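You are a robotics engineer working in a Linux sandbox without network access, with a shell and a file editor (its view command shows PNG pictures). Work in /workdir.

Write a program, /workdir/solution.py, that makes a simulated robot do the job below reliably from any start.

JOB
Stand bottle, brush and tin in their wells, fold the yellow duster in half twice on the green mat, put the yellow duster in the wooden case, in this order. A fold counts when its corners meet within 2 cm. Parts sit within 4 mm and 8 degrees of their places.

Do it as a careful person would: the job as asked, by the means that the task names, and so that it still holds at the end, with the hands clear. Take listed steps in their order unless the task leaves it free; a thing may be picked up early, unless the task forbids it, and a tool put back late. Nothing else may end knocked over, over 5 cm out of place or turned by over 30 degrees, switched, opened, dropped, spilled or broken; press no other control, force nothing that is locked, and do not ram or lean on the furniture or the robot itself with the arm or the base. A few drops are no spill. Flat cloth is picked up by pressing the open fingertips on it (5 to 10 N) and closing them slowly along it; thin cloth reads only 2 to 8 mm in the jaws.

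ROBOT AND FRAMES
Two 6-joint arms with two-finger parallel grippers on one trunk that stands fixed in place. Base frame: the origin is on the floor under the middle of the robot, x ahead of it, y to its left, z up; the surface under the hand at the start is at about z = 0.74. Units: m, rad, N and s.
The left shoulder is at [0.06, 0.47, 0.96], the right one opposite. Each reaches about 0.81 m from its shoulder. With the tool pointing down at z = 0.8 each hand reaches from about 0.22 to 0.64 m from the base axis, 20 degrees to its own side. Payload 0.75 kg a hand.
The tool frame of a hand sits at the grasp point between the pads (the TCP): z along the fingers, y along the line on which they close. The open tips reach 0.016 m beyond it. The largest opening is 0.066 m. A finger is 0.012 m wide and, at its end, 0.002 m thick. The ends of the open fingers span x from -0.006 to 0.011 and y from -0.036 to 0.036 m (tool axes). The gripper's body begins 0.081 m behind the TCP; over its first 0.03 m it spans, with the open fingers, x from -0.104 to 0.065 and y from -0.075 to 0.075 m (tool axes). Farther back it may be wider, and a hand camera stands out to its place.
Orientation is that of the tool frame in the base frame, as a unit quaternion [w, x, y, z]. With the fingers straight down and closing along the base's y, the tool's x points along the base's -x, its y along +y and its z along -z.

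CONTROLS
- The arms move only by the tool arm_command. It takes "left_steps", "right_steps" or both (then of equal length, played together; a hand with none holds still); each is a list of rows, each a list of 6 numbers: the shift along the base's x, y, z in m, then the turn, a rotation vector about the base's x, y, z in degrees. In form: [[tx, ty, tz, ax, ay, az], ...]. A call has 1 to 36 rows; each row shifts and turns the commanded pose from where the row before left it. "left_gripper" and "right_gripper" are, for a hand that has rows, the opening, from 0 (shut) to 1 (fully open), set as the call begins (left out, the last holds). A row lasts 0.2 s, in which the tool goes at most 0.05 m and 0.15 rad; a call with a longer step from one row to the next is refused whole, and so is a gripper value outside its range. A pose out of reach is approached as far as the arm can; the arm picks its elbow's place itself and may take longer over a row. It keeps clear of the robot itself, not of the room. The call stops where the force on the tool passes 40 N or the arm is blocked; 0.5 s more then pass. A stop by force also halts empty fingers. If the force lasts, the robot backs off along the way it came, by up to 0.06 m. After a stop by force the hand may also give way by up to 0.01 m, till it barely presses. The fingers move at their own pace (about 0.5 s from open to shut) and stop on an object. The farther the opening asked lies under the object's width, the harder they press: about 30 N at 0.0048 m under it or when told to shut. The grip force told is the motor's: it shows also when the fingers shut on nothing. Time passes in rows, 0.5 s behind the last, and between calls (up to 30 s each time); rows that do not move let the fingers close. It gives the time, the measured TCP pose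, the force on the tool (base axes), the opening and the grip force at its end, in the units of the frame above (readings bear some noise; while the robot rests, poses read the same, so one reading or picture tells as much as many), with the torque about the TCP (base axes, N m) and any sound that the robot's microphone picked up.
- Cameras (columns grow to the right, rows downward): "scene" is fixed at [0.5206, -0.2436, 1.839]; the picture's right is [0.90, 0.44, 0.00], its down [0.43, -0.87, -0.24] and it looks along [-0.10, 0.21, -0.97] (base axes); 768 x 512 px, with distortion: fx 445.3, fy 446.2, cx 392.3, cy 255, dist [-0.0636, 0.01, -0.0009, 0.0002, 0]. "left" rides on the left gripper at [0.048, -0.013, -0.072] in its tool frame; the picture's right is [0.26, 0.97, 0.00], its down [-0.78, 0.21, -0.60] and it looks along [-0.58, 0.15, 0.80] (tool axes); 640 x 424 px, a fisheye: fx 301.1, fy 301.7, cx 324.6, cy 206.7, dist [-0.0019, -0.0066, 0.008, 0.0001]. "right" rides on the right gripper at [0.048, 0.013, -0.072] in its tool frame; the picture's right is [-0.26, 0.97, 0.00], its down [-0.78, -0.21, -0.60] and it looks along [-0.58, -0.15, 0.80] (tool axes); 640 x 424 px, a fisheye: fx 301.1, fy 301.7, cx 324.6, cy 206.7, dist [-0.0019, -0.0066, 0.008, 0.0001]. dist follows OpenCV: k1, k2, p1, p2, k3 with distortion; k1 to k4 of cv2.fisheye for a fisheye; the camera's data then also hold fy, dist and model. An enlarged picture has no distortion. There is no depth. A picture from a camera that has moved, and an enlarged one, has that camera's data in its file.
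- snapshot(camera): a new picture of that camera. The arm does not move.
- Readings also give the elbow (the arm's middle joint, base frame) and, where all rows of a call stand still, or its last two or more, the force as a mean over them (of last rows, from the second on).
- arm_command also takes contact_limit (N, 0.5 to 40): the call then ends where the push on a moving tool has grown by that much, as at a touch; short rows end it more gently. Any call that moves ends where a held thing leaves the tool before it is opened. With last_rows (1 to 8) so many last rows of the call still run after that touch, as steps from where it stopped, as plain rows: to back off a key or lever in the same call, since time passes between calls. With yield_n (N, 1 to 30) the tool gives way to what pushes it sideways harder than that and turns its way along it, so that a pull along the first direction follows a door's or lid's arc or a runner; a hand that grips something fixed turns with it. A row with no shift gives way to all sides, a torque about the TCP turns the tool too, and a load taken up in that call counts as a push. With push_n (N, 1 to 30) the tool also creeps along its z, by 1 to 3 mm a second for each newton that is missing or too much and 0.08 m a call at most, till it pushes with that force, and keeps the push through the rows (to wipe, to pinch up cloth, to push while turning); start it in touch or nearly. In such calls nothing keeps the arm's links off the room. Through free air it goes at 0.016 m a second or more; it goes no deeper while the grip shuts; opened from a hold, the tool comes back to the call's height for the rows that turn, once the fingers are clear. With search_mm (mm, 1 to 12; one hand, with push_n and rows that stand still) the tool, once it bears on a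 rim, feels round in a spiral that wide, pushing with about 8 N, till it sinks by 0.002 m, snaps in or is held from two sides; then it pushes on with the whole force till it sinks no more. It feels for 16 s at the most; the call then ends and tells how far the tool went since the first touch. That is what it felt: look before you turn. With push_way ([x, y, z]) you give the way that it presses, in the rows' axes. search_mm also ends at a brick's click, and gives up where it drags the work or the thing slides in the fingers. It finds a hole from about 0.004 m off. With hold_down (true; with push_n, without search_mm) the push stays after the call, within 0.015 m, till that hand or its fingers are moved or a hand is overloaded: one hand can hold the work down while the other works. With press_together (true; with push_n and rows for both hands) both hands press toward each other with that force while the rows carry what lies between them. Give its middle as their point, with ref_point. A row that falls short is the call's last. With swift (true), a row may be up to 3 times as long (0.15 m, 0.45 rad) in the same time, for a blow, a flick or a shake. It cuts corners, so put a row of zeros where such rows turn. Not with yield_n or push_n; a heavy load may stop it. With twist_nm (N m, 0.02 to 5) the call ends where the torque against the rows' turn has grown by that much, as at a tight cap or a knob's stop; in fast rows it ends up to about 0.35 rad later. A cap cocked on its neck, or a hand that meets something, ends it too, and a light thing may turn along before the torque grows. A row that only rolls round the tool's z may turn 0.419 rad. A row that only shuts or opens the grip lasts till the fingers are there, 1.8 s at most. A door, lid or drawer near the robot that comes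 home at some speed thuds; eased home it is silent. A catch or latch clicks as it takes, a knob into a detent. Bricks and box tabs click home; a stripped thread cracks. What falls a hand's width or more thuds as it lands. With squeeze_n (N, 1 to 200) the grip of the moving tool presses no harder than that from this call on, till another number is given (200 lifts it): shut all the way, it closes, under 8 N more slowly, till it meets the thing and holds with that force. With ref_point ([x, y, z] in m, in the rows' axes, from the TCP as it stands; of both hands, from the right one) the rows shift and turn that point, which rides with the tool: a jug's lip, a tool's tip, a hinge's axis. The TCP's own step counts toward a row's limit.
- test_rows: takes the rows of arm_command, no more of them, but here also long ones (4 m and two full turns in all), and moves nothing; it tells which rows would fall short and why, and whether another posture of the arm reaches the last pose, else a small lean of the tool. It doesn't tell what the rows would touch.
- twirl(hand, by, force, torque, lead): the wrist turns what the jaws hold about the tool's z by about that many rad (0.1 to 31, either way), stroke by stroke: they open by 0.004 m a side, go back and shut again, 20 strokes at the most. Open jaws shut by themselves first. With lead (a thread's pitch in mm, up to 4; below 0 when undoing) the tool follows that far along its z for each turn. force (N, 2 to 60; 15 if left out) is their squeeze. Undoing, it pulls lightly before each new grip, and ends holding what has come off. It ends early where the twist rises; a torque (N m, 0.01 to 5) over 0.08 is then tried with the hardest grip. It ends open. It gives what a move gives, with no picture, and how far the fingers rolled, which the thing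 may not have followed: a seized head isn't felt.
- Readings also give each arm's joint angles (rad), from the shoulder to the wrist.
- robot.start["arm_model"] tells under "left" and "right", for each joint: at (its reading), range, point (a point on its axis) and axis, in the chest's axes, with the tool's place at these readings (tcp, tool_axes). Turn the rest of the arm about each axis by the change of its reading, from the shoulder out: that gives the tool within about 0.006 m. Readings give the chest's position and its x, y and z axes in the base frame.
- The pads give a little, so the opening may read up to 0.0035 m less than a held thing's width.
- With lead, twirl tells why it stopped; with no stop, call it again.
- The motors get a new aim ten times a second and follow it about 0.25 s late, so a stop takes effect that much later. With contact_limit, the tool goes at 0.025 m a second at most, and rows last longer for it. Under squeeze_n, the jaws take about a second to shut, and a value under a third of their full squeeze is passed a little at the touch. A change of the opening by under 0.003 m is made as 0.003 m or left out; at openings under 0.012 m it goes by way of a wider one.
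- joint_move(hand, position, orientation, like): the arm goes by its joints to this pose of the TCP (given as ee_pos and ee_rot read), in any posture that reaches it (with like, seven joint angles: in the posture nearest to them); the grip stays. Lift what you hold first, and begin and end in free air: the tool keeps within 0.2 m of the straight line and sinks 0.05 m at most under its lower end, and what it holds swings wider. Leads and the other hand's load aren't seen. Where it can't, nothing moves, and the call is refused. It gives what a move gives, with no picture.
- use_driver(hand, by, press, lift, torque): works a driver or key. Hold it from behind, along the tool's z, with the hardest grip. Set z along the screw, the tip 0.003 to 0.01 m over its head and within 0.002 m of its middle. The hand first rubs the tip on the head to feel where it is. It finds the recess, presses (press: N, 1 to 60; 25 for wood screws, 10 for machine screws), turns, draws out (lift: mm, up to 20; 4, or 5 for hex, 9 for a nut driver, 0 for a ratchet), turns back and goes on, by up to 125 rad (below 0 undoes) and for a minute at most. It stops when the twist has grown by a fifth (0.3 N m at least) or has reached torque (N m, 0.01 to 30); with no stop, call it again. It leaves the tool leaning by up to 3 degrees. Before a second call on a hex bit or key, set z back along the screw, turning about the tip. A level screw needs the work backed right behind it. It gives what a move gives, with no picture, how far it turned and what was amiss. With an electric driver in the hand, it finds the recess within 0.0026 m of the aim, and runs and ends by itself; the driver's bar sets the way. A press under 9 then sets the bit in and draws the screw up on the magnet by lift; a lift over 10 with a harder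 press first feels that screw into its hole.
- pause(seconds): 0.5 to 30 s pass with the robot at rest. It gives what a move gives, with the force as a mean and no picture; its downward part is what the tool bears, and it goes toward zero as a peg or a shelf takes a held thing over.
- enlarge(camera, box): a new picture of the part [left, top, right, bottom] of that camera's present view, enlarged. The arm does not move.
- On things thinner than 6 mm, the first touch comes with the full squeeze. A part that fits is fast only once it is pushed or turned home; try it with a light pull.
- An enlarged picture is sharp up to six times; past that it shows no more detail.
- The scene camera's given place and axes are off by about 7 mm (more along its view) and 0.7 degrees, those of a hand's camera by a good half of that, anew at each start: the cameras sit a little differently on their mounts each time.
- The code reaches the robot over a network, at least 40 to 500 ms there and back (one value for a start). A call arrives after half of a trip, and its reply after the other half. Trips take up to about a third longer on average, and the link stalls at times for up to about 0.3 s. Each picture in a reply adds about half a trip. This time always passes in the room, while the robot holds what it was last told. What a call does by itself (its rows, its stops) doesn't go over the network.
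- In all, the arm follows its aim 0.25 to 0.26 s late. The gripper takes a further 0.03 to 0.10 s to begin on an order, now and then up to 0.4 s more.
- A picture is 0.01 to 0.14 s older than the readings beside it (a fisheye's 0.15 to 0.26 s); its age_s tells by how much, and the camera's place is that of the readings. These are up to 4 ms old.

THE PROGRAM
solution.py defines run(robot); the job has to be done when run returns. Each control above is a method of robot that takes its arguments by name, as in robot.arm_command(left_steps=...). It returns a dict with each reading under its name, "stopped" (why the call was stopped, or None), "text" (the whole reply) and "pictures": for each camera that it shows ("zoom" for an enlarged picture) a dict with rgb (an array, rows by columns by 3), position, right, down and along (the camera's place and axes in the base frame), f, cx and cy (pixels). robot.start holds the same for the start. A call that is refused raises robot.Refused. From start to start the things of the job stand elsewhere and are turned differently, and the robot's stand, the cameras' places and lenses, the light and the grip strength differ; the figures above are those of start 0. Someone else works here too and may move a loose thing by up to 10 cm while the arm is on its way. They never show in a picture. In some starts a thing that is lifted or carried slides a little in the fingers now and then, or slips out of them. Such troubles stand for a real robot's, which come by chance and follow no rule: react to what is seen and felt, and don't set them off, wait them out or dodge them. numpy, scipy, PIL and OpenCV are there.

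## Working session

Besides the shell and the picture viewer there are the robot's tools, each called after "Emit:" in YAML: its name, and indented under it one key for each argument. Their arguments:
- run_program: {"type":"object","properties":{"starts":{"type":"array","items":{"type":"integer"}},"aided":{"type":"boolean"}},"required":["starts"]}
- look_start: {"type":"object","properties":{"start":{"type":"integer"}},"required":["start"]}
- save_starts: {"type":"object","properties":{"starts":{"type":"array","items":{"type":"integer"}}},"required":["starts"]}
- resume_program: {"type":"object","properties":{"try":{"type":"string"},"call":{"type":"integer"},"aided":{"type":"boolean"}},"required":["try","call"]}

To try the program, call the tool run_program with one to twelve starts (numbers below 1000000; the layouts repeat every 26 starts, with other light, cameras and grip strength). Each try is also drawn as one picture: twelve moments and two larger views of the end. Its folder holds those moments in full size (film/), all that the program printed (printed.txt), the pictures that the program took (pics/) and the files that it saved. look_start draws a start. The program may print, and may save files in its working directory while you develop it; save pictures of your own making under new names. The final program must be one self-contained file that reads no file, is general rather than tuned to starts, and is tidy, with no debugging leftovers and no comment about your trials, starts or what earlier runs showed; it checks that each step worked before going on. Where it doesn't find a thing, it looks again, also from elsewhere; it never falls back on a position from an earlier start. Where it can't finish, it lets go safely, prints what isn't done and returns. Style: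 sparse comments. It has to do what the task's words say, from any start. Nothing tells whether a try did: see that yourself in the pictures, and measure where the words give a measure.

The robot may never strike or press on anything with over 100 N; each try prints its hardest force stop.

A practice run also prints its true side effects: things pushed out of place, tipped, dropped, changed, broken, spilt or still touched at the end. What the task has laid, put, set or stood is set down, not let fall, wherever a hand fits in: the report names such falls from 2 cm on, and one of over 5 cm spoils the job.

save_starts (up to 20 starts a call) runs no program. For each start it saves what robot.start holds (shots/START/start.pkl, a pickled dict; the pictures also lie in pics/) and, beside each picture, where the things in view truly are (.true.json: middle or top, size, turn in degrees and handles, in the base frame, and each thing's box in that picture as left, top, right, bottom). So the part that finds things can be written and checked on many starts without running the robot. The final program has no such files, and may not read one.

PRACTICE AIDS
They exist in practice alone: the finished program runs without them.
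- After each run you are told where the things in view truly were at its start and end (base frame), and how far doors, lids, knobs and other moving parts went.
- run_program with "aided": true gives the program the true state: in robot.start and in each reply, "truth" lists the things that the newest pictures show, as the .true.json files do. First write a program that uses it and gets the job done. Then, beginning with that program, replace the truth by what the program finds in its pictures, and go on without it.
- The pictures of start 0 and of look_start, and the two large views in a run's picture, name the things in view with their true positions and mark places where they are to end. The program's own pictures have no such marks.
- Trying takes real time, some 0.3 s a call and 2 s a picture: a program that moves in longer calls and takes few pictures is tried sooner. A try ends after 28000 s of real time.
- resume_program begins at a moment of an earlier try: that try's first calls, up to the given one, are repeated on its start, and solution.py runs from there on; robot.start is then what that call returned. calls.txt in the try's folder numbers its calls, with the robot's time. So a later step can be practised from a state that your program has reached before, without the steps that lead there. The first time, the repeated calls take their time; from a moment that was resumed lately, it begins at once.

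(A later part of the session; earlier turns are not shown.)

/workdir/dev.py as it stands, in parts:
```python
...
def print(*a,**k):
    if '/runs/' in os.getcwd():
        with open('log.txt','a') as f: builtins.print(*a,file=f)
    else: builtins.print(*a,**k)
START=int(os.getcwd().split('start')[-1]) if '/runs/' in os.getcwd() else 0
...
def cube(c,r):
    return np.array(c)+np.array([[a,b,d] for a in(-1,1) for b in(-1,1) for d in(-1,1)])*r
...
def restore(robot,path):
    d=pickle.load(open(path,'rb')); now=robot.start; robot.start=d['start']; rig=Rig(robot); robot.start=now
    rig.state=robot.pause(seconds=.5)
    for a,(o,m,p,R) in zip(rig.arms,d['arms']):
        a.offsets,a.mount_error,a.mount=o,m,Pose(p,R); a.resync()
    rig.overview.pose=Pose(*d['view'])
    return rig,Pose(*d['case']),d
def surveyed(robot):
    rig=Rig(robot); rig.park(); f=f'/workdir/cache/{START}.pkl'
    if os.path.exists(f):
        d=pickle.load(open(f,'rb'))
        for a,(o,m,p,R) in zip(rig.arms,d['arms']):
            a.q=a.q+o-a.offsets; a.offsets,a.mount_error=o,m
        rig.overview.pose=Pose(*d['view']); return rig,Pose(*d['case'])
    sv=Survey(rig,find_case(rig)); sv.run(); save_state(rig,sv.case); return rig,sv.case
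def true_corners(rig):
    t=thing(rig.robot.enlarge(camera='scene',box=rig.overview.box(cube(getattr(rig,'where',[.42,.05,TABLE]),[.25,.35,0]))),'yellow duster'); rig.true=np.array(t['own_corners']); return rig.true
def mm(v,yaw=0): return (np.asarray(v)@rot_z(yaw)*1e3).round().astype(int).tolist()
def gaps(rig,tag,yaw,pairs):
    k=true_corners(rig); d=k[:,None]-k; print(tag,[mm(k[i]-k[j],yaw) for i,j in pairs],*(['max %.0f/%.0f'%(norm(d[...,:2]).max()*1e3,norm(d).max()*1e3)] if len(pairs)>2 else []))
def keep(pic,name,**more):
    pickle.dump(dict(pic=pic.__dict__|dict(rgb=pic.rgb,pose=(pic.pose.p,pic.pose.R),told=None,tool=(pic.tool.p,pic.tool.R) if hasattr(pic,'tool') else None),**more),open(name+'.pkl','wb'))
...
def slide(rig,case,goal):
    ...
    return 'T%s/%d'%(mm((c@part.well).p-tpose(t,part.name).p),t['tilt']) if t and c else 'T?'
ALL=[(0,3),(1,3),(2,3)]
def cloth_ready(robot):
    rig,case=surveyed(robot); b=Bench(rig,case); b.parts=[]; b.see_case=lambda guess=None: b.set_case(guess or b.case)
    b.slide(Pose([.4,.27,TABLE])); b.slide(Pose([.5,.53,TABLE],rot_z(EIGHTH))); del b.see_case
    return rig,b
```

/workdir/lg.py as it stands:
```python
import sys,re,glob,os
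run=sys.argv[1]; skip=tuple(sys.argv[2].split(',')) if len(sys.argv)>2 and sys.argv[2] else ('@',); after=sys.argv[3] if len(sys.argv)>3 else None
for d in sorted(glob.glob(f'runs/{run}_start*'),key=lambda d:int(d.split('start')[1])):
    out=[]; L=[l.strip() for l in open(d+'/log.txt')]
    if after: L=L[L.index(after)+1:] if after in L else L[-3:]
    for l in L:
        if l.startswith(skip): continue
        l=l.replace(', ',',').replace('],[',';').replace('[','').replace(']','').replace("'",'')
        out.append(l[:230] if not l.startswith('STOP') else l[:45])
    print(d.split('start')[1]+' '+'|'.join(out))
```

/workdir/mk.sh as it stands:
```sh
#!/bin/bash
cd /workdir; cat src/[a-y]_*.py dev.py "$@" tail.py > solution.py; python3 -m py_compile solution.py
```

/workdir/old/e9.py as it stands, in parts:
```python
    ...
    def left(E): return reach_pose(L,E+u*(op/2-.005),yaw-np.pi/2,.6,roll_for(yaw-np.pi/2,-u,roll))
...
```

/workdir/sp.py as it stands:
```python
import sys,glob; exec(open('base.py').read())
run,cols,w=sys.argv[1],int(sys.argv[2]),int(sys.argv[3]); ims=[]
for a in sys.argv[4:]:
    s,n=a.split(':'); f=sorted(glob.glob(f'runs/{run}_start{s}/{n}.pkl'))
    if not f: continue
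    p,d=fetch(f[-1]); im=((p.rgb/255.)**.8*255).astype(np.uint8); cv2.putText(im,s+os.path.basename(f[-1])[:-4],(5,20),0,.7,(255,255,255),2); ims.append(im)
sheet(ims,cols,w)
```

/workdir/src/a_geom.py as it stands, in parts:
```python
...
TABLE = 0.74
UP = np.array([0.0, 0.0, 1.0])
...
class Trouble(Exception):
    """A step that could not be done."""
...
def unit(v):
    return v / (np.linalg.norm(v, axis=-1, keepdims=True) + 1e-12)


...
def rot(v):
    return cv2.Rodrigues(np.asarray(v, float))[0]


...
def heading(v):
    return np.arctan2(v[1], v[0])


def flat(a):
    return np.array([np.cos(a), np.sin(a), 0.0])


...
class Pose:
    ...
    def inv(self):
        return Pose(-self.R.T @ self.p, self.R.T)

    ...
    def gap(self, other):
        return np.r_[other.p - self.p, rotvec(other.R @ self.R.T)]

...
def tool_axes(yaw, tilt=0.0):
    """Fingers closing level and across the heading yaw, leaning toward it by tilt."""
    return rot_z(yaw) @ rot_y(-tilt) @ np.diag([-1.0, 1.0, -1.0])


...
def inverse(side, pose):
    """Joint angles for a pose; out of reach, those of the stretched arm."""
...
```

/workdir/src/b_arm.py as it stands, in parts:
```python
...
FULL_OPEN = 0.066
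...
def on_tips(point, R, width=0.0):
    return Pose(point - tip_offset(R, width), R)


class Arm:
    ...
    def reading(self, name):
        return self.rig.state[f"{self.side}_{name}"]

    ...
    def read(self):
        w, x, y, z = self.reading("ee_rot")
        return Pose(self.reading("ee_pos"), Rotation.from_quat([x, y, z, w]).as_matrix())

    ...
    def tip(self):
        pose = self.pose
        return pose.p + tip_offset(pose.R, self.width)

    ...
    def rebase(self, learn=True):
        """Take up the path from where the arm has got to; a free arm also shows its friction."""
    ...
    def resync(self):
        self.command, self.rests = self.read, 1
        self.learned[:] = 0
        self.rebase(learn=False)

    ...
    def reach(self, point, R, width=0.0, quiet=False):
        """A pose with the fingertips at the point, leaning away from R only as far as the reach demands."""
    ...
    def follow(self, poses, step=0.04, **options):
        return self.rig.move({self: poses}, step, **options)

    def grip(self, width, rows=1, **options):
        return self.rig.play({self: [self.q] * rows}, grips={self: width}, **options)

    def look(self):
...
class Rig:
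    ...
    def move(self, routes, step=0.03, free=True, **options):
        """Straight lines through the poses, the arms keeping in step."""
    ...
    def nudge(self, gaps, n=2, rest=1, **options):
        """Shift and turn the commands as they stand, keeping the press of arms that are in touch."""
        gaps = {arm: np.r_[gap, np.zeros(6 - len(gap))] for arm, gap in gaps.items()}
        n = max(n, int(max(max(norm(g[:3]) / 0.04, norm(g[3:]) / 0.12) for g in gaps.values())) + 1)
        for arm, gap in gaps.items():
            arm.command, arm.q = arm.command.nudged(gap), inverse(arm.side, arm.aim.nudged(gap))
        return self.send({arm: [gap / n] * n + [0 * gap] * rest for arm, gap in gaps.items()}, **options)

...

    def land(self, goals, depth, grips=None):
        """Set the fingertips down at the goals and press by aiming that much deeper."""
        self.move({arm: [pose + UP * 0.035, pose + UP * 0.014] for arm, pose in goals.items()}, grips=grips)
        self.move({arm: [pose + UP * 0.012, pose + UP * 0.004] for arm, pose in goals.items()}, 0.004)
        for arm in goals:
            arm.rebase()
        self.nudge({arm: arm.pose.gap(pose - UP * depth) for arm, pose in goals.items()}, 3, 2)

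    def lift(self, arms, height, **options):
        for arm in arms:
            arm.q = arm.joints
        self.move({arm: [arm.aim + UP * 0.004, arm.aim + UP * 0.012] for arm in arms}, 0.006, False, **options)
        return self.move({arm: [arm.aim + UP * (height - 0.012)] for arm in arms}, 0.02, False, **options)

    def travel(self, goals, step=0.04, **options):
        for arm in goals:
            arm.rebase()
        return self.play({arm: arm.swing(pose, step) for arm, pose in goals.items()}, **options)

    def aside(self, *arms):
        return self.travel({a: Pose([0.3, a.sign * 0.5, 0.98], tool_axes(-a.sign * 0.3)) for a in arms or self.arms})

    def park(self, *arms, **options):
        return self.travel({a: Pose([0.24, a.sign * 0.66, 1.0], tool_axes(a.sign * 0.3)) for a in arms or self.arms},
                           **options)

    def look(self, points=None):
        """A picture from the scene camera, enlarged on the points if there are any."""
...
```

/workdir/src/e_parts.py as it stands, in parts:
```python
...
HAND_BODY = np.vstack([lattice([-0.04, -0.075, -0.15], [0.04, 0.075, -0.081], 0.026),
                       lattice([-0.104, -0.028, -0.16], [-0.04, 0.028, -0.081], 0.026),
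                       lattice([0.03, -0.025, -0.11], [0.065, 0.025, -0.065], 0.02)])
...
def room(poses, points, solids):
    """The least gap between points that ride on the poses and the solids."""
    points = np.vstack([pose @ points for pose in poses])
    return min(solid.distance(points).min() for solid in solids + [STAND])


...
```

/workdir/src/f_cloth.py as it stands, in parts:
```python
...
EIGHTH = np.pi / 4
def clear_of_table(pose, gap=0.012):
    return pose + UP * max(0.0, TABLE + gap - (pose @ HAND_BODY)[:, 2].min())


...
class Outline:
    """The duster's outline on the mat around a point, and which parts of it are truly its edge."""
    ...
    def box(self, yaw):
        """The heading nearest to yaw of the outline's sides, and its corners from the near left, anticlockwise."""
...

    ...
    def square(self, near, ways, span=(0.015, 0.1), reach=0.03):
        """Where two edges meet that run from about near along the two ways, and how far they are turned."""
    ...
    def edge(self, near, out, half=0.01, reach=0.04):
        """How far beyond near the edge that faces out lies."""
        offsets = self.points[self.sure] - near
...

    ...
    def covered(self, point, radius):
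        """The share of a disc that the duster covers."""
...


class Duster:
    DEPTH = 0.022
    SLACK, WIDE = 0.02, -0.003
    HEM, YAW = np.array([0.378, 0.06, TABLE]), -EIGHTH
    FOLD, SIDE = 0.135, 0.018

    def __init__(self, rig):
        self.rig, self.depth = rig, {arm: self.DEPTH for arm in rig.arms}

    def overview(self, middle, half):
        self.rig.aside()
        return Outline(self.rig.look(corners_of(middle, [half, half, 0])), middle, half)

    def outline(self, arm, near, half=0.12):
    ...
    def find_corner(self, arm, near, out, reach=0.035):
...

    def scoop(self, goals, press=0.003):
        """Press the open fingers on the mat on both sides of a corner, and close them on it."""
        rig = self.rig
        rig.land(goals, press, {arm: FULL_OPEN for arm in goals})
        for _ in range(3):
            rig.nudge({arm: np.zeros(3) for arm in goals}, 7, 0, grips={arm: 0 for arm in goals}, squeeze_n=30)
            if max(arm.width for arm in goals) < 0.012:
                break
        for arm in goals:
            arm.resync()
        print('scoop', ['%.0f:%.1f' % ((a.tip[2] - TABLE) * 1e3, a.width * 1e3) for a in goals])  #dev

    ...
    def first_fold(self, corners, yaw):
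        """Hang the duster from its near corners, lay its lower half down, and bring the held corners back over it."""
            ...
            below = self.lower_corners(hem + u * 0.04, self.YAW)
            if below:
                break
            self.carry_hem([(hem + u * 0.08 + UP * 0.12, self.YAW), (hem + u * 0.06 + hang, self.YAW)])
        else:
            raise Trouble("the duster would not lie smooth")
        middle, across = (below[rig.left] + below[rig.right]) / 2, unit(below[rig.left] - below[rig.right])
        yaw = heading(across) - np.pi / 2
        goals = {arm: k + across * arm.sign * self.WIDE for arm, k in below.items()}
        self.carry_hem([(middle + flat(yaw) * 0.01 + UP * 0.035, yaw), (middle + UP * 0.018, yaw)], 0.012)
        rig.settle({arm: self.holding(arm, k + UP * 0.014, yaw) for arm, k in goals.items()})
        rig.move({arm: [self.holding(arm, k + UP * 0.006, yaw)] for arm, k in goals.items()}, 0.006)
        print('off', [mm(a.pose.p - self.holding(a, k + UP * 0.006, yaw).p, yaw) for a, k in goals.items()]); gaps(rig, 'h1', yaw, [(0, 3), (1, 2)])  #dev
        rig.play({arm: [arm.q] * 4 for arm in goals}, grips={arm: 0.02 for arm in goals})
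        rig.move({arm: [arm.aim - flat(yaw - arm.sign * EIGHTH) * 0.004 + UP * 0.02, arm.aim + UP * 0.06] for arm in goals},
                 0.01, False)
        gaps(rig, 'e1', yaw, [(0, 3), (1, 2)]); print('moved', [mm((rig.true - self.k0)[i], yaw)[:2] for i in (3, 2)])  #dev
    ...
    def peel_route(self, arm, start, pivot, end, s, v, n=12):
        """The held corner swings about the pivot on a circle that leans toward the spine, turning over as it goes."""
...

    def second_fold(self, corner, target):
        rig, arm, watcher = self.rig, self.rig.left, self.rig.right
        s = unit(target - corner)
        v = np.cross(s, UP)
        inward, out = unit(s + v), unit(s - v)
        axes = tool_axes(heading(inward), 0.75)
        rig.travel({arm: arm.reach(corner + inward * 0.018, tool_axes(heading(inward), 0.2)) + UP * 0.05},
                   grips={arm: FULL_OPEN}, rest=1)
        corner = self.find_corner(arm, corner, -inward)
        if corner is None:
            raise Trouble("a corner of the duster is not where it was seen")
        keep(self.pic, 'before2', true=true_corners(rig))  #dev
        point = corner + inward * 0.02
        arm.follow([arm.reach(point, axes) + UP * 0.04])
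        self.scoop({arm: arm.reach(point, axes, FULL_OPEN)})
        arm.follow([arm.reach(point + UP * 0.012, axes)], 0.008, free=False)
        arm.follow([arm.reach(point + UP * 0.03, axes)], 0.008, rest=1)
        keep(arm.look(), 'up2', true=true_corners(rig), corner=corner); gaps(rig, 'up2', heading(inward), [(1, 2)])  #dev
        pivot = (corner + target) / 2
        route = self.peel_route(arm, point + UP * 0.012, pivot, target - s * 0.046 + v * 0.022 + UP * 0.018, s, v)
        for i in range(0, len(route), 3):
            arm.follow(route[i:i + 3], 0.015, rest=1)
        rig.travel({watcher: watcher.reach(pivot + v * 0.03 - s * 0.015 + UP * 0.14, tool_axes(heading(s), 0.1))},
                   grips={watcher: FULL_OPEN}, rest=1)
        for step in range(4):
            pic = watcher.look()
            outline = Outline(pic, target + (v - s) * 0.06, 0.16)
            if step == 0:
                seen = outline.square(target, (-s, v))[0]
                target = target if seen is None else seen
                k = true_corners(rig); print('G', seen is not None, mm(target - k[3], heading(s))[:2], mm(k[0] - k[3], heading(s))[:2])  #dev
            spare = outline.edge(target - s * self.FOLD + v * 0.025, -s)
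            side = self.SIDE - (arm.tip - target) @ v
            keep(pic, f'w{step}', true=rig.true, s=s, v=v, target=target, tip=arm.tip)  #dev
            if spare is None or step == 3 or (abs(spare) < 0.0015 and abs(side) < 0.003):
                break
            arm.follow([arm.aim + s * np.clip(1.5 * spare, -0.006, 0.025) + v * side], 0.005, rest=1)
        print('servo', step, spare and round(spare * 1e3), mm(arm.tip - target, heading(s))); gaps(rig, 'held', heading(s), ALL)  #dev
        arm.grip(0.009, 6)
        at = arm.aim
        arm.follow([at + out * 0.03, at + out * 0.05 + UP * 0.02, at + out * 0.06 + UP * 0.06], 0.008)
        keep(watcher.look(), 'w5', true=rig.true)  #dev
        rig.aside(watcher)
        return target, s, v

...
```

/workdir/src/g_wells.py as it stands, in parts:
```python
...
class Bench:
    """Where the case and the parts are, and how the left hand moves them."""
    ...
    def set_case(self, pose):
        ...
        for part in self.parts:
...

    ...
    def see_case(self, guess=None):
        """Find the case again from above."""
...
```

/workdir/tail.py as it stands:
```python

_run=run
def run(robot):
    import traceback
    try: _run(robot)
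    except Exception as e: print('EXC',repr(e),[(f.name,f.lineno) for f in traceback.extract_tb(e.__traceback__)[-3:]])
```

View /workdir/v/a.png

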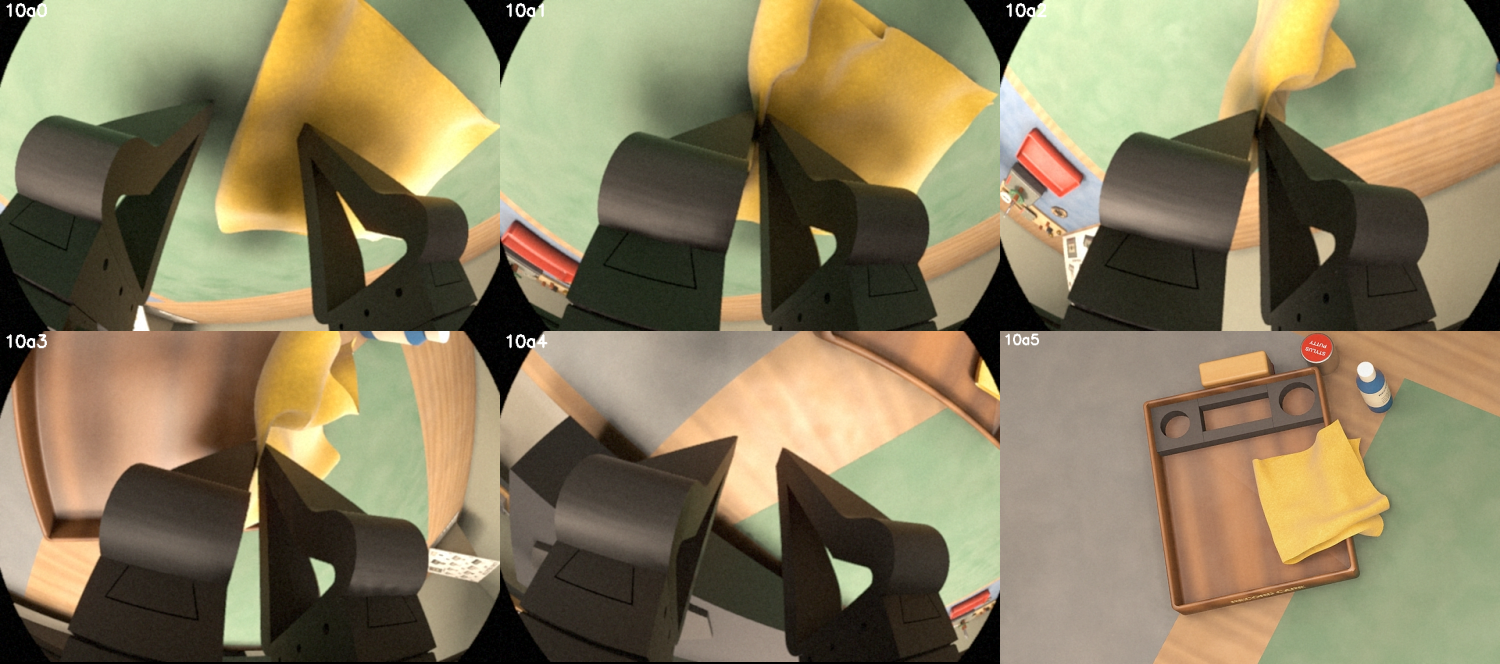

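```bash
cd /workdir; cp src/f_cloth.py old/f_cloth_057.py; python3 - <<'EOF'
s=open('src/f_cloth.py').read()
s=s.replace('''    HEM, YAW = np.array([0.378, 0.06, TABLE]), -EIGHTH
    FOLD, SIDE = 0.135, 0.018
''','''    HEM, YAW = np.array([0.39, -0.04, TABLE]), 0.72
    FOLD, SIDE = 0.136, 0.025
''')
s=s.replace("goals = {arm: k + across * arm.sign * self.WIDE for arm, k in below.items()}","goals = {arm: k + across * arm.sign * self.WIDE - flat(yaw) * 0.003 for arm, k in below.items()}")
i=s.index("    def second_fold(")
s=s[:i]+'''    def second_fold(self, corner, target):
        rig, arm, watcher = self.rig, self.rig.right, self.rig.left
        s = unit(target - corner)
        v = np.cross(UP, s)
        inward, out = unit(s + v), unit(s - v)
        rig.travel({arm: arm.reach(corner + inward * 0.018, tool_axes(heading(inward), 0.2)) + UP * 0.05},
                   grips={arm: FULL_OPEN}, rest=1)
        corner = self.find_corner(arm, corner, -inward)
        if corner is None:
            raise Trouble("a corner of the duster is not where it was seen")
        keep(self.pic, 'before2', true=true_corners(rig))  #dev
        point = corner + inward * 0.02
        for tilt in np.arange(0.75, 0.1, -0.05):
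            axes = tool_axes(heading(inward), tilt)
            if room([arm.reach(point, axes)], HAND_BODY, []) > 0.008:
                break
        arm.follow([arm.reach(point, axes) + UP * 0.04])
        self.scoop({arm: arm.reach(point, axes, FULL_OPEN)})
        arm.follow([arm.reach(point + UP * 0.012, axes)], 0.008, free=False)
        arm.follow([arm.reach(point + UP * 0.03, axes)], 0.008, rest=1)
        keep(arm.look(), 'up2', true=true_corners(rig), corner=corner); gaps(rig, 'up2 %.2f' % tilt, heading(inward), [(0, 3)])  #dev
        pivot = (corner + target) / 2
        route = self.peel_route(arm, point + UP * 0.012, pivot, target - s * 0.04 + v * 0.026 + UP * 0.028, s, v)
        for i in range(0, len(route), 3):
            arm.follow(route[i:i + 3], 0.015, rest=1)
        rig.travel({watcher: watcher.reach(pivot + v * 0.03 - s * 0.015 + UP * 0.14, tool_axes(heading(s), 0.1))},
                   grips={watcher: FULL_OPEN}, rest=1)
        for step in range(4):
            pic = watcher.look()
            outline = Outline(pic, target + (v - s) * 0.06, 0.16)
            if step == 0:
                seen = outline.square(target, (-s, v))[0]
                target = target if seen is None else seen
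                k = true_corners(rig); print('G', seen is not None, mm(target - k[2], heading(s))[:2], mm(k[1] - k[2], heading(s))[:2])  #dev
            spare = outline.edge(target - s * self.FOLD + v * 0.025, -s)
            side = self.SIDE - (arm.tip - target) @ v
            keep(pic, f'w{step}', true=rig.true, s=s, v=v, target=target, tip=arm.tip)  #dev
            if spare is None or step == 3 or (abs(spare) < 0.0015 and abs(side) < 0.003):
                break
            arm.follow([arm.aim + s * np.clip(1.5 * spare, -0.006, 0.025) + v * side], 0.005, rest=1)
        print('servo', step, spare and round(spare * 1e3), mm(arm.tip - target, heading(s))); gaps(rig, 'held', heading(s), ALL)  #dev
        arm.follow([clear_of_table(arm.aim + UP * (TABLE + 0.018 - arm.tip[2]))], 0.005)
        arm.grip(0.009, 6)
        at = arm.aim
        arm.follow([at + out * 0.03 + UP * 0.003, at + out * 0.045 + UP * 0.025, at + out * 0.05 + UP * 0.07], 0.008)
        keep(watcher.look(), 'w5', true=rig.true); gaps(rig, 'e2', heading(s), ALL)  #dev
        rig.aside(watcher)
        self.pat(arm, target, out)
        return target, s, v

    def pat(self, arm, corner, out):
        """Press the turned-up tips down."""
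        axes = tool_axes(heading(-out))
        self.rig.travel({arm: arm.reach(corner - out * 0.03 + UP * 0.07, axes)}, grips={arm: 0})
        for inside in (0.034, 0.023, 0.012):
            pose = arm.reach(corner - out * inside, axes)
            arm.follow([pose + UP * 0.03, pose - UP * 0.001], 0.008, rest=1)
            arm.follow([pose + UP * 0.03], 0.01, free=False)
        arm.follow([arm.aim + UP * 0.05])

    def clamp(self, point, inward, width=0.0, tilt=0.17):
        """The left hand's pose across the folded edge, with its inner fingertip at the point."""
        along = np.cross(UP, inward)
        lean = rot(-along * tilt)
        return self.rig.left.reach(point - lean @ inward * width / 2, lean @ tool_axes(heading(along)))

    def stow(self, edge, s, case):
        """Pinch the middle of the folded edge and draw the duster over the wall into the case."""
        rig, arm = self.rig, self.rig.left
        depth, width, tilt = [(0.02, 0.033, 0.17), (0.016, 0.03, 0.25), (0.026, 0.039, 0.12)][self.V % 3]
        rig.travel({arm: self.clamp(edge + s * (depth - 0.01) + UP * 0.05, s, width, tilt)}, grips={arm: width}, rest=1)
        outline = self.outline(arm, edge)
        point = edge + s * (depth - ((outline and outline.edge(edge, -s, 0.02)) or 0))
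        keep(self.pic, 'before3'); print('V', self.V % 3, mm(point - edge - s * depth, heading(s))[0])  #dev
        rig.land({arm: self.clamp(point + UP * width * np.sin(tilt), s, width, tilt)}, 0.002)
        for opening in [*np.linspace(width, 0.009, 6)[1:], 0.0]:
            ahead = (point - arm.tip) @ s - max(opening, 0.004) / 2 + 0.001
            rig.nudge({arm: s * np.clip(ahead, 0, 0.008)}, 2, 1, grips={arm: opening})
        rig.nudge({arm: np.zeros(3)}, 2, 0)
        arm.resync()
        keep(arm.look(), 'shut3'); gaps(rig, 'shut %.1f %s' % (arm.width * 1e3, mm(arm.tip + s * arm.width / 2 - point, heading(s))), heading(s), ALL)  #dev
        arm.follow([self.clamp(point - s * 0.005 + UP * 0.02, s, 0, tilt), self.clamp(point - s * 0.03 + UP * 0.045, s, 0, 0.45)],
                   0.01, free=False, holding=True)
        way, middle = case.R[:, 1], case @ [-0.03, 0, 0]
        route = [(-0.22, 0.05, 0.45), (-0.12, 0.06, 0.45), (0.0, 0.06, 0.45), (0.045, 0.045, 0.35), (0.056, 0.016, 0.2)]
        arm.follow([self.clamp(middle + way * ahead + UP * high, -way, 0, lean) for ahead, high, lean in route], 0.015,
                   holding=True, rest=1)
        keep(arm.look(), 'in'); gaps(rig, 'in %.1f' % (arm.width * 1e3), heading(-way), ALL)  #dev
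        arm.grip(0.018, 5)
        arm.follow([arm.aim + UP * 0.02, arm.aim + UP * 0.09], 0.01)
        gaps(rig, 'CASE', heading(-way), ALL); print(mm(case.inv() @ rig.true[2])[:2])  #dev
'''
open('src/f_cloth.py','w').write(s)
s=open('dev.py').read()
s=s.replace("ALL=[(0,3),(1,3),(2,3)]","ALL=[(1,2),(0,2),(3,2)]")
i=s.index("def cloth_ready")
s=s[:i]+'''def cloth_ready(robot):
    rig,case=surveyed(robot); b=Bench(rig,case); b.parts=[]; b.see_case=lambda guess=None: b.set_case(guess or b.case)
    b.slide(Pose([.41,.38,TABLE])); del b.see_case
    return rig,b
'''
open('dev.py','w').write(s)
EOF
cat > e35.py <<'EOF'
def run(robot):
    rig,b=cloth_ready(robot); d=Duster(rig); L,R=rig.arms; b.see_case(); d.V=[2,3,10,22,0,13,8,16,18,5,7,25,28,29,34,36,39,48].index(START)
    yaw,k=d.overview(np.array([.5,-.17,TABLE]),.33).box(0)
    below,yaw=d.first_fold(k,yaw)
    yaw,k=d.overview((below[L]+below[R])/2+flat(yaw)*.06,.22).box(yaw)
    G,s,v=d.second_fold(k[0],k[1]); m=G+(v-s)*.065
    o=d.overview(m,.12); gaps(rig,'MAT',heading(s),ALL); keep(rig.look(cube(m,[.11,.11,0])),'mat',true=rig.true)
    yaw,k=o.box(heading(s)); rig.where=[.45,.2,TABLE]
    d.stow((k[0]+k[1])/2,flat(yaw),b.case); rig.park(); keep(rig.look(cube(b.case.p,[.17,.17,0])),'case')
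EOF
./mk.sh e35.py; python3 - <<'EOF'
exec(open('/workdir/base.py').read())
for p,i in (([.455,0,.745],-.78),([.4,.16,.79],-1.57),([.38,.44,.755],-1.57)):
  for sg in (1,-1):
    along=np.cross(UP,flat(i)); R=rot(-along*.3)@tool_axes(heading(along*sg)); print(R[:,2],inverse('left',on_tips(np.array(p),R)))
EOF
```

```text
[ 0.2101 -0.2078 -0.9553] [-0.8762  0.9619  1.0618  0.0388  0.8195 -1.6892]
[ 0.2101 -0.2078 -0.9553] [-0.8888  0.9647  1.0562  0.0438  0.8229  1.437 ]
[ 0.0002 -0.2955 -0.9553] [-0.622   0.5028  1.7884 -0.3781  0.7079 -0.3516]
[ 0.0002 -0.2955 -0.9553] [-0.6318  0.4889  1.8143 -0.3819  0.6939  2.7864]
[ 0.0002 -0.2955 -0.9553] [ 0.104   0.3812  2.2061 -0.5074  0.6497  0.5247]
[ 0.0002 -0.2955 -0.9553] [ 0.1062  0.368   2.2332 -0.516   0.6381 -2.6038]
```

Emit:
run_program:
  starts: [2,3,10]
  aided: true

```text
start 2: the program ran to its end; ended at 48 s after 25 calls; force stops 0; side effects: rc cloth is still touched; picture: runs/070_start2/film.png
truly, at the start (base frame, m): fluid bottle middle [0.62, 0.411, 0.782], turned -1.0 degrees; record brush middle [0.516, 0.405, 0.759], turned -2.0 degrees; putty tin middle [0.314, 0.382, 0.757], turned -145.0 degrees; yellow duster middle [0.555, -0.097, 0.74], its own corners [[0.384, 0.004, 0.741], [0.474, -0.271, 0.741], [0.717, -0.196, 0.741], [0.627, 0.078, 0.743]], 100% lying open; green mat top [0.435, 0.07, 0.74], turned 90.0 degrees; wooden case top [0.496, 0.21, 0.745], turned -90.0 degrees
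truly, at the end (base frame, m): fluid bottle middle [0.62, 0.411, 0.782], turned -1.0 degrees; record brush middle [0.46, 0.501, 0.759], turned 0.0 degrees; putty tin middle [0.256, 0.405, 0.757], turned -71.0 degrees; yellow duster middle [0.551, -0.098, 0.742], its own corners [[0.391, -0.005, 0.763], [0.474, -0.267, 0.741], [0.714, -0.192, 0.741], [0.61, 0.078, 0.743]], 98% lying open; green mat top [0.435, 0.07, 0.74], turned 90.0 degrees; wooden case top [0.377, 0.382, 0.745], turned -90.0 degrees; scrap tray middle [0.49, -0.4, 0.752], turned -90.0 degrees; switch spacer middle [0.475, -0.568, 0.783], turned -90.0 degrees; switch spacer middle [0.475, -0.568, 0.807], turned -90.0 degrees; green wafer middle [0.475, -0.6, 0.795], turned -90.0 degrees; selector base middle [0.475, -0.6, 0.8], turned -90.0 degrees; burnt wafer middle [0.61, -0.61, 0.743], turned -98.0 degrees; switch spacer middle [0.475, -0.632, 0.807], turned -90.0 degrees; wooden case middle [0.406, 0.382, 0.755], turned -90.0 degrees

start 3: the program ran to its end; ended at 187 s after 106 calls; force stops 0; side effects: none; picture: runs/070_start3/film.png
truly, at the start (base frame, m): fluid bottle middle [0.598, 0.371, 0.782], turned 158.0 degrees; record brush middle [0.685, 0.352, 0.759], turned 141.0 degrees; putty tin middle [0.308, 0.308, 0.757], turned 151.0 degrees; yellow duster middle [0.498, -0.175, 0.74], its own corners [[0.372, -0.02, 0.741], [0.362, -0.309, 0.741], [0.615, -0.323, 0.741], [0.625, -0.035, 0.743]], 100% lying open; green mat top [0.435, 0.02, 0.74], turned 90.0 degrees; wooden case top [0.496, 0.16, 0.745], turned -90.0 degrees
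truly, at the end (base frame, m): fluid bottle middle [0.594, 0.405, 0.782], turned 115.0 degrees; record brush middle [0.685, 0.352, 0.759], turned 141.0 degrees; putty tin middle [0.254, 0.333, 0.757], turned -137.0 degrees; yellow duster middle [0.367, 0.369, 0.753], its own corners [[0.34, 0.283, 0.765], [0.318, 0.282, 0.755], [0.327, 0.281, 0.772], [0.299, 0.405, 0.746]], 30% lying open; green mat top [0.435, 0.02, 0.74], turned 90.0 degrees; wooden case top [0.375, 0.38, 0.745], turned -91.0 degrees; switch spacer middle [0.475, -0.682, 0.807], turned -90.0 degrees; switch spacer middle [0.475, -0.618, 0.807], turned -90.0 degrees; green wafer middle [0.475, -0.65, 0.795], turned -90.0 degrees; switch spacer middle [0.475, -0.618, 0.783], turned -90.0 degrees; selector base middle [0.475, -0.65, 0.8], turned -90.0 degrees; new wafer middle [0.45, -0.845, 0.765], turned -90.0 degrees; scrap tray middle [0.49, -0.45, 0.752], turned -90.0 degrees; wooden case middle [0.404, 0.38, 0.755], turned -91.0 degrees; parking board middle [0.55, -0.845, 0.751], turned -90.0 degrees

start 10: the program ran to its end; ended at 184 s after 106 calls; force stops 0; side effects: none; picture: runs/070_start10/film.png
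truly, at the start (base frame, m): fluid bottle middle [0.644, 0.43, 0.782], turned 54.0 degrees; record brush middle [0.479, 0.422, 0.759], turned 15.0 degrees; putty tin middle [0.575, 0.385, 0.757], turned -39.0 degrees; yellow duster middle [0.55, -0.104, 0.74], its own corners [[0.44, 0.063, 0.741], [0.401, -0.224, 0.741], [0.651, -0.264, 0.741], [0.691, 0.022, 0.743]], 100% lying open; green mat top [0.435, 0.07, 0.74], turned 90.0 degrees; wooden case top [0.496, 0.21, 0.745], turned -90.0 degrees; wooden case middle [0.525, 0.21, 0.755], turned -90.0 degrees
truly, at the end (base frame, m): fluid bottle middle [0.644, 0.43, 0.782], turned 54.0 degrees; record brush middle [0.445, 0.492, 0.759], turned -2.0 degrees; putty tin middle [0.549, 0.492, 0.757], turned -151.0 degrees; yellow duster middle [0.36, 0.371, 0.753], its own corners [[0.312, 0.285, 0.755], [0.302, 0.287, 0.747], [0.3, 0.278, 0.747], [0.299, 0.42, 0.746]], 31% lying open; green mat top [0.435, 0.07, 0.74], turned 90.0 degrees; wooden case top [0.378, 0.374, 0.745], turned -92.0 degrees; switch spacer middle [0.475, -0.632, 0.807], turned -90.0 degrees; green wafer middle [0.475, -0.6, 0.795], turned -90.0 degrees; switch spacer middle [0.475, -0.568, 0.807], turned -90.0 degrees; switch spacer middle [0.475, -0.568, 0.783], turned -90.0 degrees; new wafer middle [0.45, -0.795, 0.765], turned -90.0 degrees; selector base middle [0.475, -0.6, 0.8], turned -90.0 degrees; scale plate middle [0.545, -0.795, 0.764], turned -90.0 degrees; wooden case middle [0.407, 0.373, 0.755], turned -92.0 degrees; parking board middle [0.55, -0.795, 0.751], turned -90.0 degrees; scrap tray middle [0.49, -0.4, 0.752], turned -90.0 degrees
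```

```bash
cd /workdir; python3 lg.py 070 wall,case,at,off,h1,moved; python3 sp.py 070 5 320 {2,3,10}:{w1,mat,shut3,in,case}
```

```text
2 scoop 1:5.5,-1:1.7|STOP row 4 (right hand): the held thing left |EXC Trouble(the duster slipped out of a hand) (run,1728),(first_fold,1191),(carry_hem,1137)
3 scoop -0:1.7,-0:2.0|below 40 15 -2 4,1;4,0|e1 -4,-10,14;20,5,3|scoop 2:1.7|up2 0.65 4,1,44|G True -1,0 -16,-5|servo 0 None -40,30,30|held -16,-5,2;-38,24,49;-204,-22,-1 max 205/205|e2 -16,-5,2;-12,7,15;-203,-21,-1 max 204/204|MAT -18,-9,1;-14,2,7;-203,-20,-1 max 204/204|V 1 0|shut 2.0 -1,2,3 -19,-9,1;-14,16,5;-198,-22,0 max 200/200|in 2.0 -1,-9,-16;-2,13,-7;-123,-30,-26 max 129/130|CASE -1,-9,-17;-2,13,-7;-123,-30,-26 max 129/130|-80,-101
10 scoop 1:2.2,-0:4.8|below 42 24 -5 8,2;12,3|e1 -2,-4,10;5,9,2|scoop 3:1.9|up2 0.65 1,-5,38|G True 0,10 -12,1|servo 0 None -45,26,30|held -12,1,2;-39,25,51;-213,-17,0 max 214/214|e2 -11,0,1;-14,0,12;-213,-17,-1 max 214/214|MAT -13,-4,0;-14,-3,7;-213,-17,-1 max 214/214|V 2 0|shut 2.9 1,2,3 -13,-4,0;-11,2,5;-200,-10,0 max 200/200|in 2.6 -9,2,0;-7,13,6;-142,-4,-1 max 142/142|CASE -9,2,0;-7,12,8;-142,-4,-1 max 142/142|-106,-103
```

View /workdir/v/a.png

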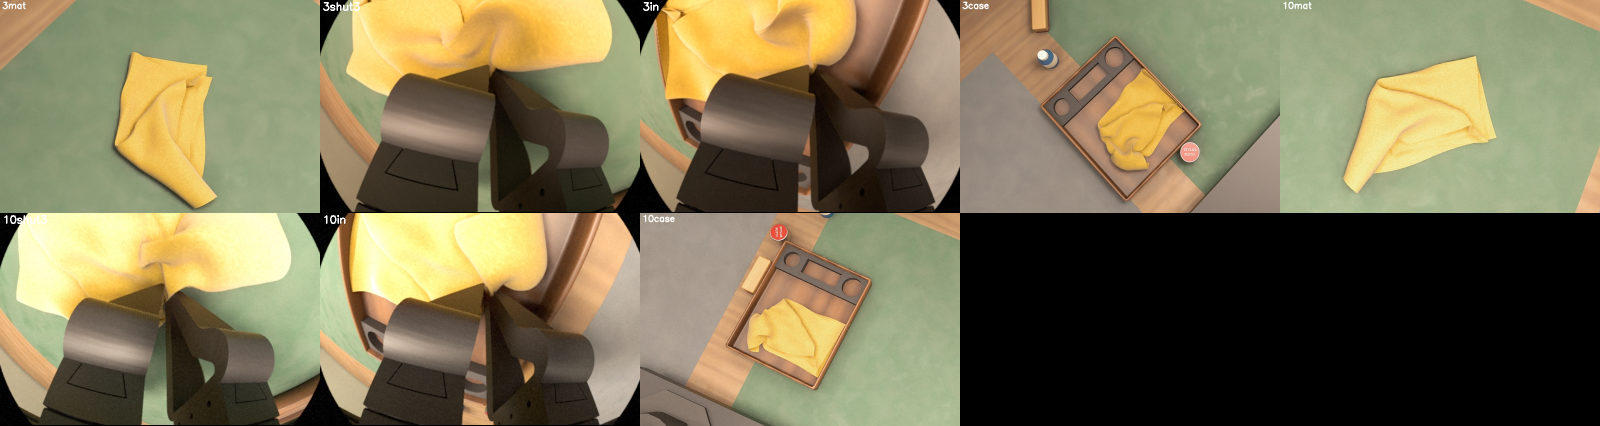

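```bash
cd /workdir; for s in 3 10; do grep -E '^(at|off|h1|moved|e1)' runs/070_start$s/log.txt | tr '\n' ' '; echo; done; python3 sp.py 070 4 400 {3,10}:{belowl,belowr,before2,up2}
```

```text
at [[25, 2], [25, 0]] off [[0, -1, 3], [3, -1, 8]] h1 [[3, -10, 18], [8, 10, 22]] e1 [[-4, -10, 14], [20, 5, 3]] moved [[0, 0], [0, 0]] 
at [[23, -6], [21, 2]] off [[-1, -1, 0], [0, 0, 0]] h1 [[1, -7, 12], [7, 10, 6]] e1 [[-2, -4, 10], [5, 9, 2]] moved [[1, -1], [1, -1]] 
```

View /workdir/v/a.png

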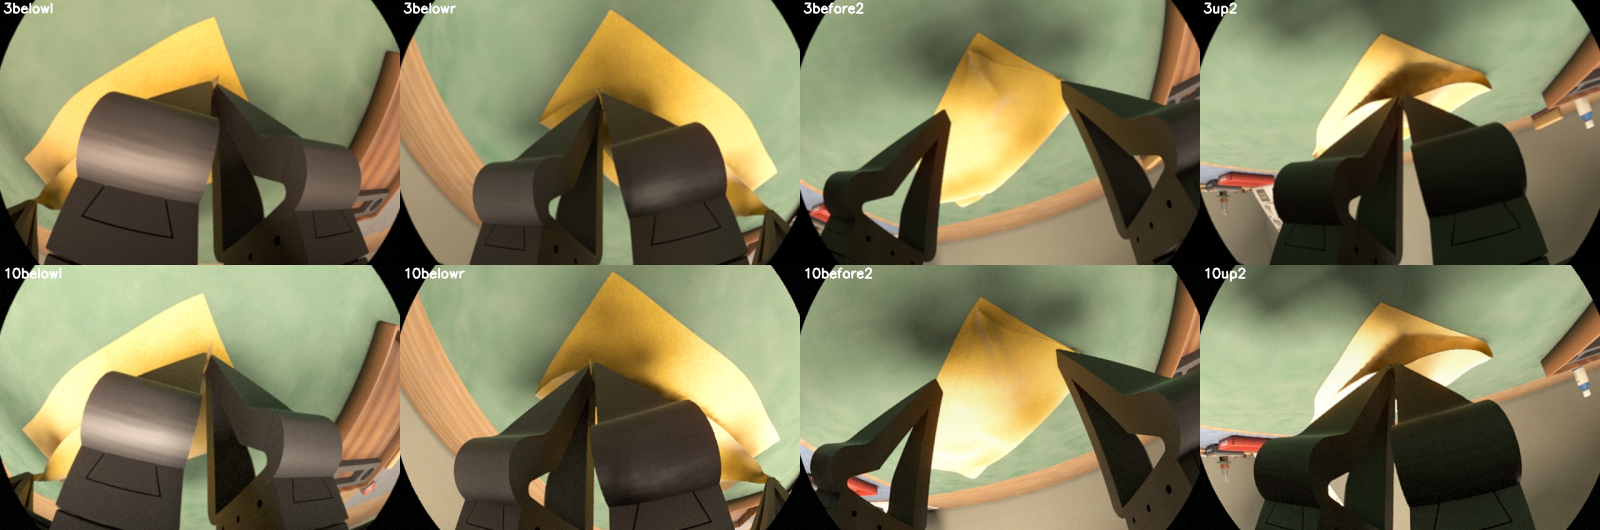

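```bash
cd /workdir; cat > tail.py <<'EOF'

_run=run
class Counting:
    def __init__(s,r): s.__dict__.update(r=r,n=0)
    def __setattr__(s,k,v): setattr(s.r,k,v)
    def __getattr__(s,k):
        f=getattr(s.r,k)
        if k in ('start','Refused'): return f
        def g(*a,**kw): s.__dict__['n']+=1; return f(*a,**kw)
        return g
def run(robot):
    import traceback
    try: _run(Counting(robot))
    except Exception as e: print('EXC',repr(e),[(f.name,f.lineno) for f in traceback.extract_tb(e.__traceback__)[-3:]])
EOF
python3 - <<'EOF'
s=open('dev.py').read()
s=s.replace("    k=true_corners(rig); d=k[:,None]-k; print(tag,","    k=true_corners(rig); d=k[:,None]-k; open('marks.txt','a').write(f'{tag.split()[0]}:{rig.robot.n} '); print(tag,")
open('dev.py','w').write(s)
s=open('src/b_arm.py').read()
old=s[s.index("    def land("):s.index("    def lift(")]
new='''    def land(self, goals, press, grips=None):
        """Set the fingertips down at the goals, make sure that they touch, and press by aiming deeper."""
        self.move({arm: [pose + UP * 0.035, pose + UP * 0.014] for arm, pose in goals.items()}, grips=grips)
        self.move({arm: [pose + UP * 0.012, pose + UP * 0.004] for arm, pose in goals.items()}, 0.004)
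        for arm in goals:
            arm.rebase()
        self.nudge({arm: arm.pose.gap(pose) for arm, pose in goals.items()}, 3, 1)
        sinking = list(goals)
        for _ in range(4):
            heights = {arm: arm.tip[2] for arm in sinking}
            self.nudge({arm: -UP * press for arm in sinking}, 2, 1)
            print('land', ['%.1f>%.1f F%.0f' % ((z - TABLE) * 1e3, (a.tip[2] - TABLE) * 1e3, a.reading('force')[2]) for a, z in heights.items()])  #dev
            sinking = [arm for arm, z in heights.items() if z - arm.tip[2] > 0.25 * press]
            if not sinking:
                break

'''
s=s.replace(old,new); open('src/b_arm.py','w').write(s)
s=open('src/f_cloth.py').read()
s=s.replace("def scoop(self, goals, press=0.003)","def scoop(self, goals, press=0.004)")
old=s[s.index("    def second_fold("):s.index("        pivot = (corner + target) / 2")]
new='''    def take_layers(self, arm, corner, inward):
        """Lift both layers at a corner of the folded duster. Returns the corner and the point where it was taken."""
        rig = self.rig
        for attempt in range(4):
            rig.travel({arm: arm.reach(corner + inward * 0.018, tool_axes(heading(inward), 0.2)) + UP * 0.05},
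                       grips={arm: FULL_OPEN}, rest=1)
            corner = self.find_corner(arm, corner, -inward)
            if corner is None:
                raise Trouble("a corner of the duster is not where it was seen")
            keep(self.pic, 'before2', true=true_corners(rig))  #dev
            point = corner + inward * (0.021 + 0.002 * attempt)
            for tilt in np.arange(0.75 - 0.1 * attempt, 0.1, -0.05):
                axes = tool_axes(heading(inward), tilt)
                if room([arm.reach(point, axes)], HAND_BODY, []) > 0.008:
                    break
            arm.follow([arm.reach(point, axes) + UP * 0.04])
            self.scoop({arm: arm.reach(point, axes, FULL_OPEN)}, 0.004 + 0.001 * attempt)
            arm.follow([arm.reach(point + UP * 0.012, axes)], 0.008, free=False)
            arm.follow([arm.reach(point + inward * 0.01 + UP * 0.03, axes)], 0.008, rest=1)
            outline = self.outline(arm, corner)
            keep(self.pic, f'up2{attempt}', true=true_corners(rig), corner=corner); gaps(rig, 'up2 %.2f %.2f' % (tilt, outline.covered(corner + inward * 0.014, 0.008) if outline else -1), heading(inward), [(0, 3)])  #dev
            if arm.width > 0.0005 and (outline is None or outline.covered(corner + inward * 0.014, 0.008) < 0.5):
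                return corner, point
            arm.follow([arm.reach(point + inward * 0.004 + UP * 0.008, axes)], 0.008)
            arm.grip(0.02, 4)
            arm.follow([arm.aim - inward * 0.015 + UP * 0.02, arm.aim - inward * 0.015 + UP * 0.05], 0.01)
        raise Trouble("the two layers of the duster could not be picked up together")

    def second_fold(self, corner, target):
        rig, arm, watcher = self.rig, self.rig.right, self.rig.left
        s = unit(target - corner)
        v = np.cross(UP, s)
        out = unit(s - v)
        corner, point = self.take_layers(arm, corner, unit(s + v))
'''
s=s.replace(old,new); s=s.replace("s, width, tilt)}, 0.002)","s, width, tilt)}, 0.003)"); open('src/f_cloth.py','w').write(s)
EOF
cat > e36.py <<'EOF'
def run(robot):
    rig,case,_=restore(robot,f'/workdir/cache/{START}.pkl'); L,R=rig.arms; d=Duster(rig); d.V=VV
    b=Bench(rig,Pose([.41,.38,TABLE])); b.parts=[]; b.see_case()
    yaw,k=d.overview(np.array([.45,0.02,TABLE]),.22).box(.72)
    G,s,v=d.second_fold(k[0],k[1]); m=G+(v-s)*.065
    o=d.overview(m,.12); gaps(rig,'MAT',heading(s),ALL); keep(rig.look(cube(m,[.11,.11,0])),'mat',true=rig.true)
    yaw,k=o.box(heading(s)); rig.where=[.45,.2,TABLE]
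    d.stow((k[0]+k[1])/2,flat(yaw),b.case); rig.park(); keep(rig.look(cube(b.case.p,[.17,.17,0])),'case')
VV=0
EOF
./mk.sh e36.py; grep -n -A12 '^4[5-9] ' runs/070_start10/calls.txt | cut -d- -f2- | head -24 | tr '\n' ';'
```

```text
45:45 82.7 s arm_command;46:46 82.8 s snapshot;47:47 83.1 s enlarge;48:48 84.9 s arm_command;49:49 85.9 s arm_command;50 87.4 s arm_command;51 89.1 s arm_command;52 91.5 s arm_command;53 92.6 s arm_command;54 94.1 s arm_command;55 94.2 s snapshot;56 94.5 s enlarge;57 94.7 s enlarge;58 97.5 s arm_command;59 99.8 s arm_command;60 101.8 s arm_command;61 103.9 s arm_command;
```

```bash
cd /workdir; sed -n 40,48p runs/070_start3/calls.txt | tr '\n' ';'
```

```text
40 74.1 s arm_command;41 76.4 s arm_command;42 76.6 s enlarge;43 80.4 s arm_command;44 80.6 s enlarge;45 86.1 s arm_command;46 86.3 s snapshot;47 86.6 s enlarge;48 88.4 s arm_command;
```

Emit:
resume_program:
  try: "070_start10"
  call: 44
  aided: true

```text
start 10: the program ran to its end; ended at 170 s after 76 calls; force stops 2, the hardest at 40 N; side effects: none; picture: runs/071_start10/film.png
truly, at the start (base frame, m): fluid bottle middle [0.644, 0.43, 0.782], turned 54.0 degrees; record brush middle [0.479, 0.422, 0.759], turned 15.0 degrees; putty tin middle [0.575, 0.385, 0.757], turned -39.0 degrees; yellow duster middle [0.55, -0.104, 0.74], its own corners [[0.44, 0.063, 0.741], [0.401, -0.224, 0.741], [0.651, -0.264, 0.741], [0.691, 0.022, 0.743]], 100% lying open; green mat top [0.435, 0.07, 0.74], turned 90.0 degrees; wooden case top [0.496, 0.21, 0.745], turned -90.0 degrees; wooden case middle [0.525, 0.21, 0.755], turned -90.0 degrees
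truly, at the end (base frame, m): fluid bottle middle [0.644, 0.43, 0.782], turned 54.0 degrees; record brush middle [0.445, 0.492, 0.759], turned -2.0 degrees; putty tin middle [0.549, 0.492, 0.757], turned -151.0 degrees; yellow duster middle [0.455, 0.018, 0.742], its own corners [[0.332, 0.112, 0.751], [0.472, -0.127, 0.743], [0.477, -0.137, 0.741], [0.331, 0.111, 0.741]], 53% lying open; green mat top [0.435, 0.07, 0.74], turned 90.0 degrees; wooden case top [0.378, 0.374, 0.745], turned -92.0 degrees; wooden case middle [0.407, 0.373, 0.755], turned -92.0 degrees
```

```bash
cd /workdir; python3 lg.py 071 wall,case; python3 sp.py 071 4 400 10:{up20,up21,w0,w5,mat,shut3,in,case}
```

```text
10 land 0.6>0.6 F7|scoop 2:1.9|up2 0.70 0.87 8,-8,34|land 0.8>0.5 F8|scoop 2:1.9|up2 0.65 0.91 11,-7,37|land 2.4>0.6 F9|land 0.6>0.4 F13|STOP row 1 (right hand): the force on the too|scoop 6:1.9|up2 0.55 0.94 11,-7,35|land 0.8>0.7 F13|STOP row 1 (right hand): the force on the too|scoop 4:1.9|up2 0.45 0.70 12,-10,35|EXC Trouble(the two layers of the duster could not be picked up together) (run,1750),(second_fold,1276),(take_layers,1269)
```

View /workdir/v/a.png

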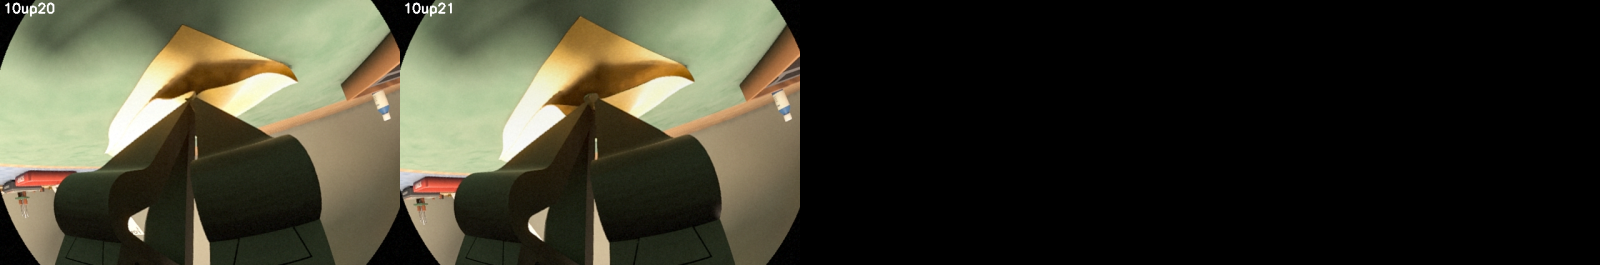

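```bash
cd /workdir; python3 - <<'EOF'
s=open('src/f_cloth.py').read()
s=s.replace('''            arm.follow([arm.reach(point + inward * 0.004 + UP * 0.008, axes)], 0.008)
            arm.grip(0.02, 4)
            arm.follow([arm.aim - inward * 0.015 + UP * 0.02, arm.aim - inward * 0.015 + UP * 0.05], 0.01)
''','''            arm.follow([arm.reach(point + inward * 0.02 + UP * z, axes) for z in (0.025, 0.006)], 0.008)
            arm.grip(0.02, 4)
            arm.follow([arm.aim + UP * 0.02, arm.aim + UP * 0.05], 0.01)
''')
s=s.replace("keep(self.pic, 'before2', true=true_corners(rig))  #dev","keep(self.pic, f'before2{attempt}', true=true_corners(rig)); print('stair', mm(rig.true[0] - rig.true[3], heading(inward) - EIGHTH))  #dev")
s=s.replace("point = corner + inward * (0.021 + 0.002 * attempt)","point = corner + inward * 0.022")
s=s.replace("np.arange(0.75 - 0.1 * attempt, 0.1, -0.05)","np.arange(0.75, 0.1, -0.05)")
s=s.replace(", 0.004 + 0.001 * attempt)",")")
s=s.replace("goals = {arm: k + across * arm.sign * self.WIDE - flat(yaw) * 0.003 for arm, k in below.items()}","goals = {rig.left: below[rig.left] - across * 0.005 + flat(yaw) * 0.005,\n                 rig.right: below[rig.right] + across * 0.001 - flat(yaw) * 0.005}")
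open('src/f_cloth.py','w').write(s)
EOF
./mk.sh e36.py
```

```text
(no output)
```

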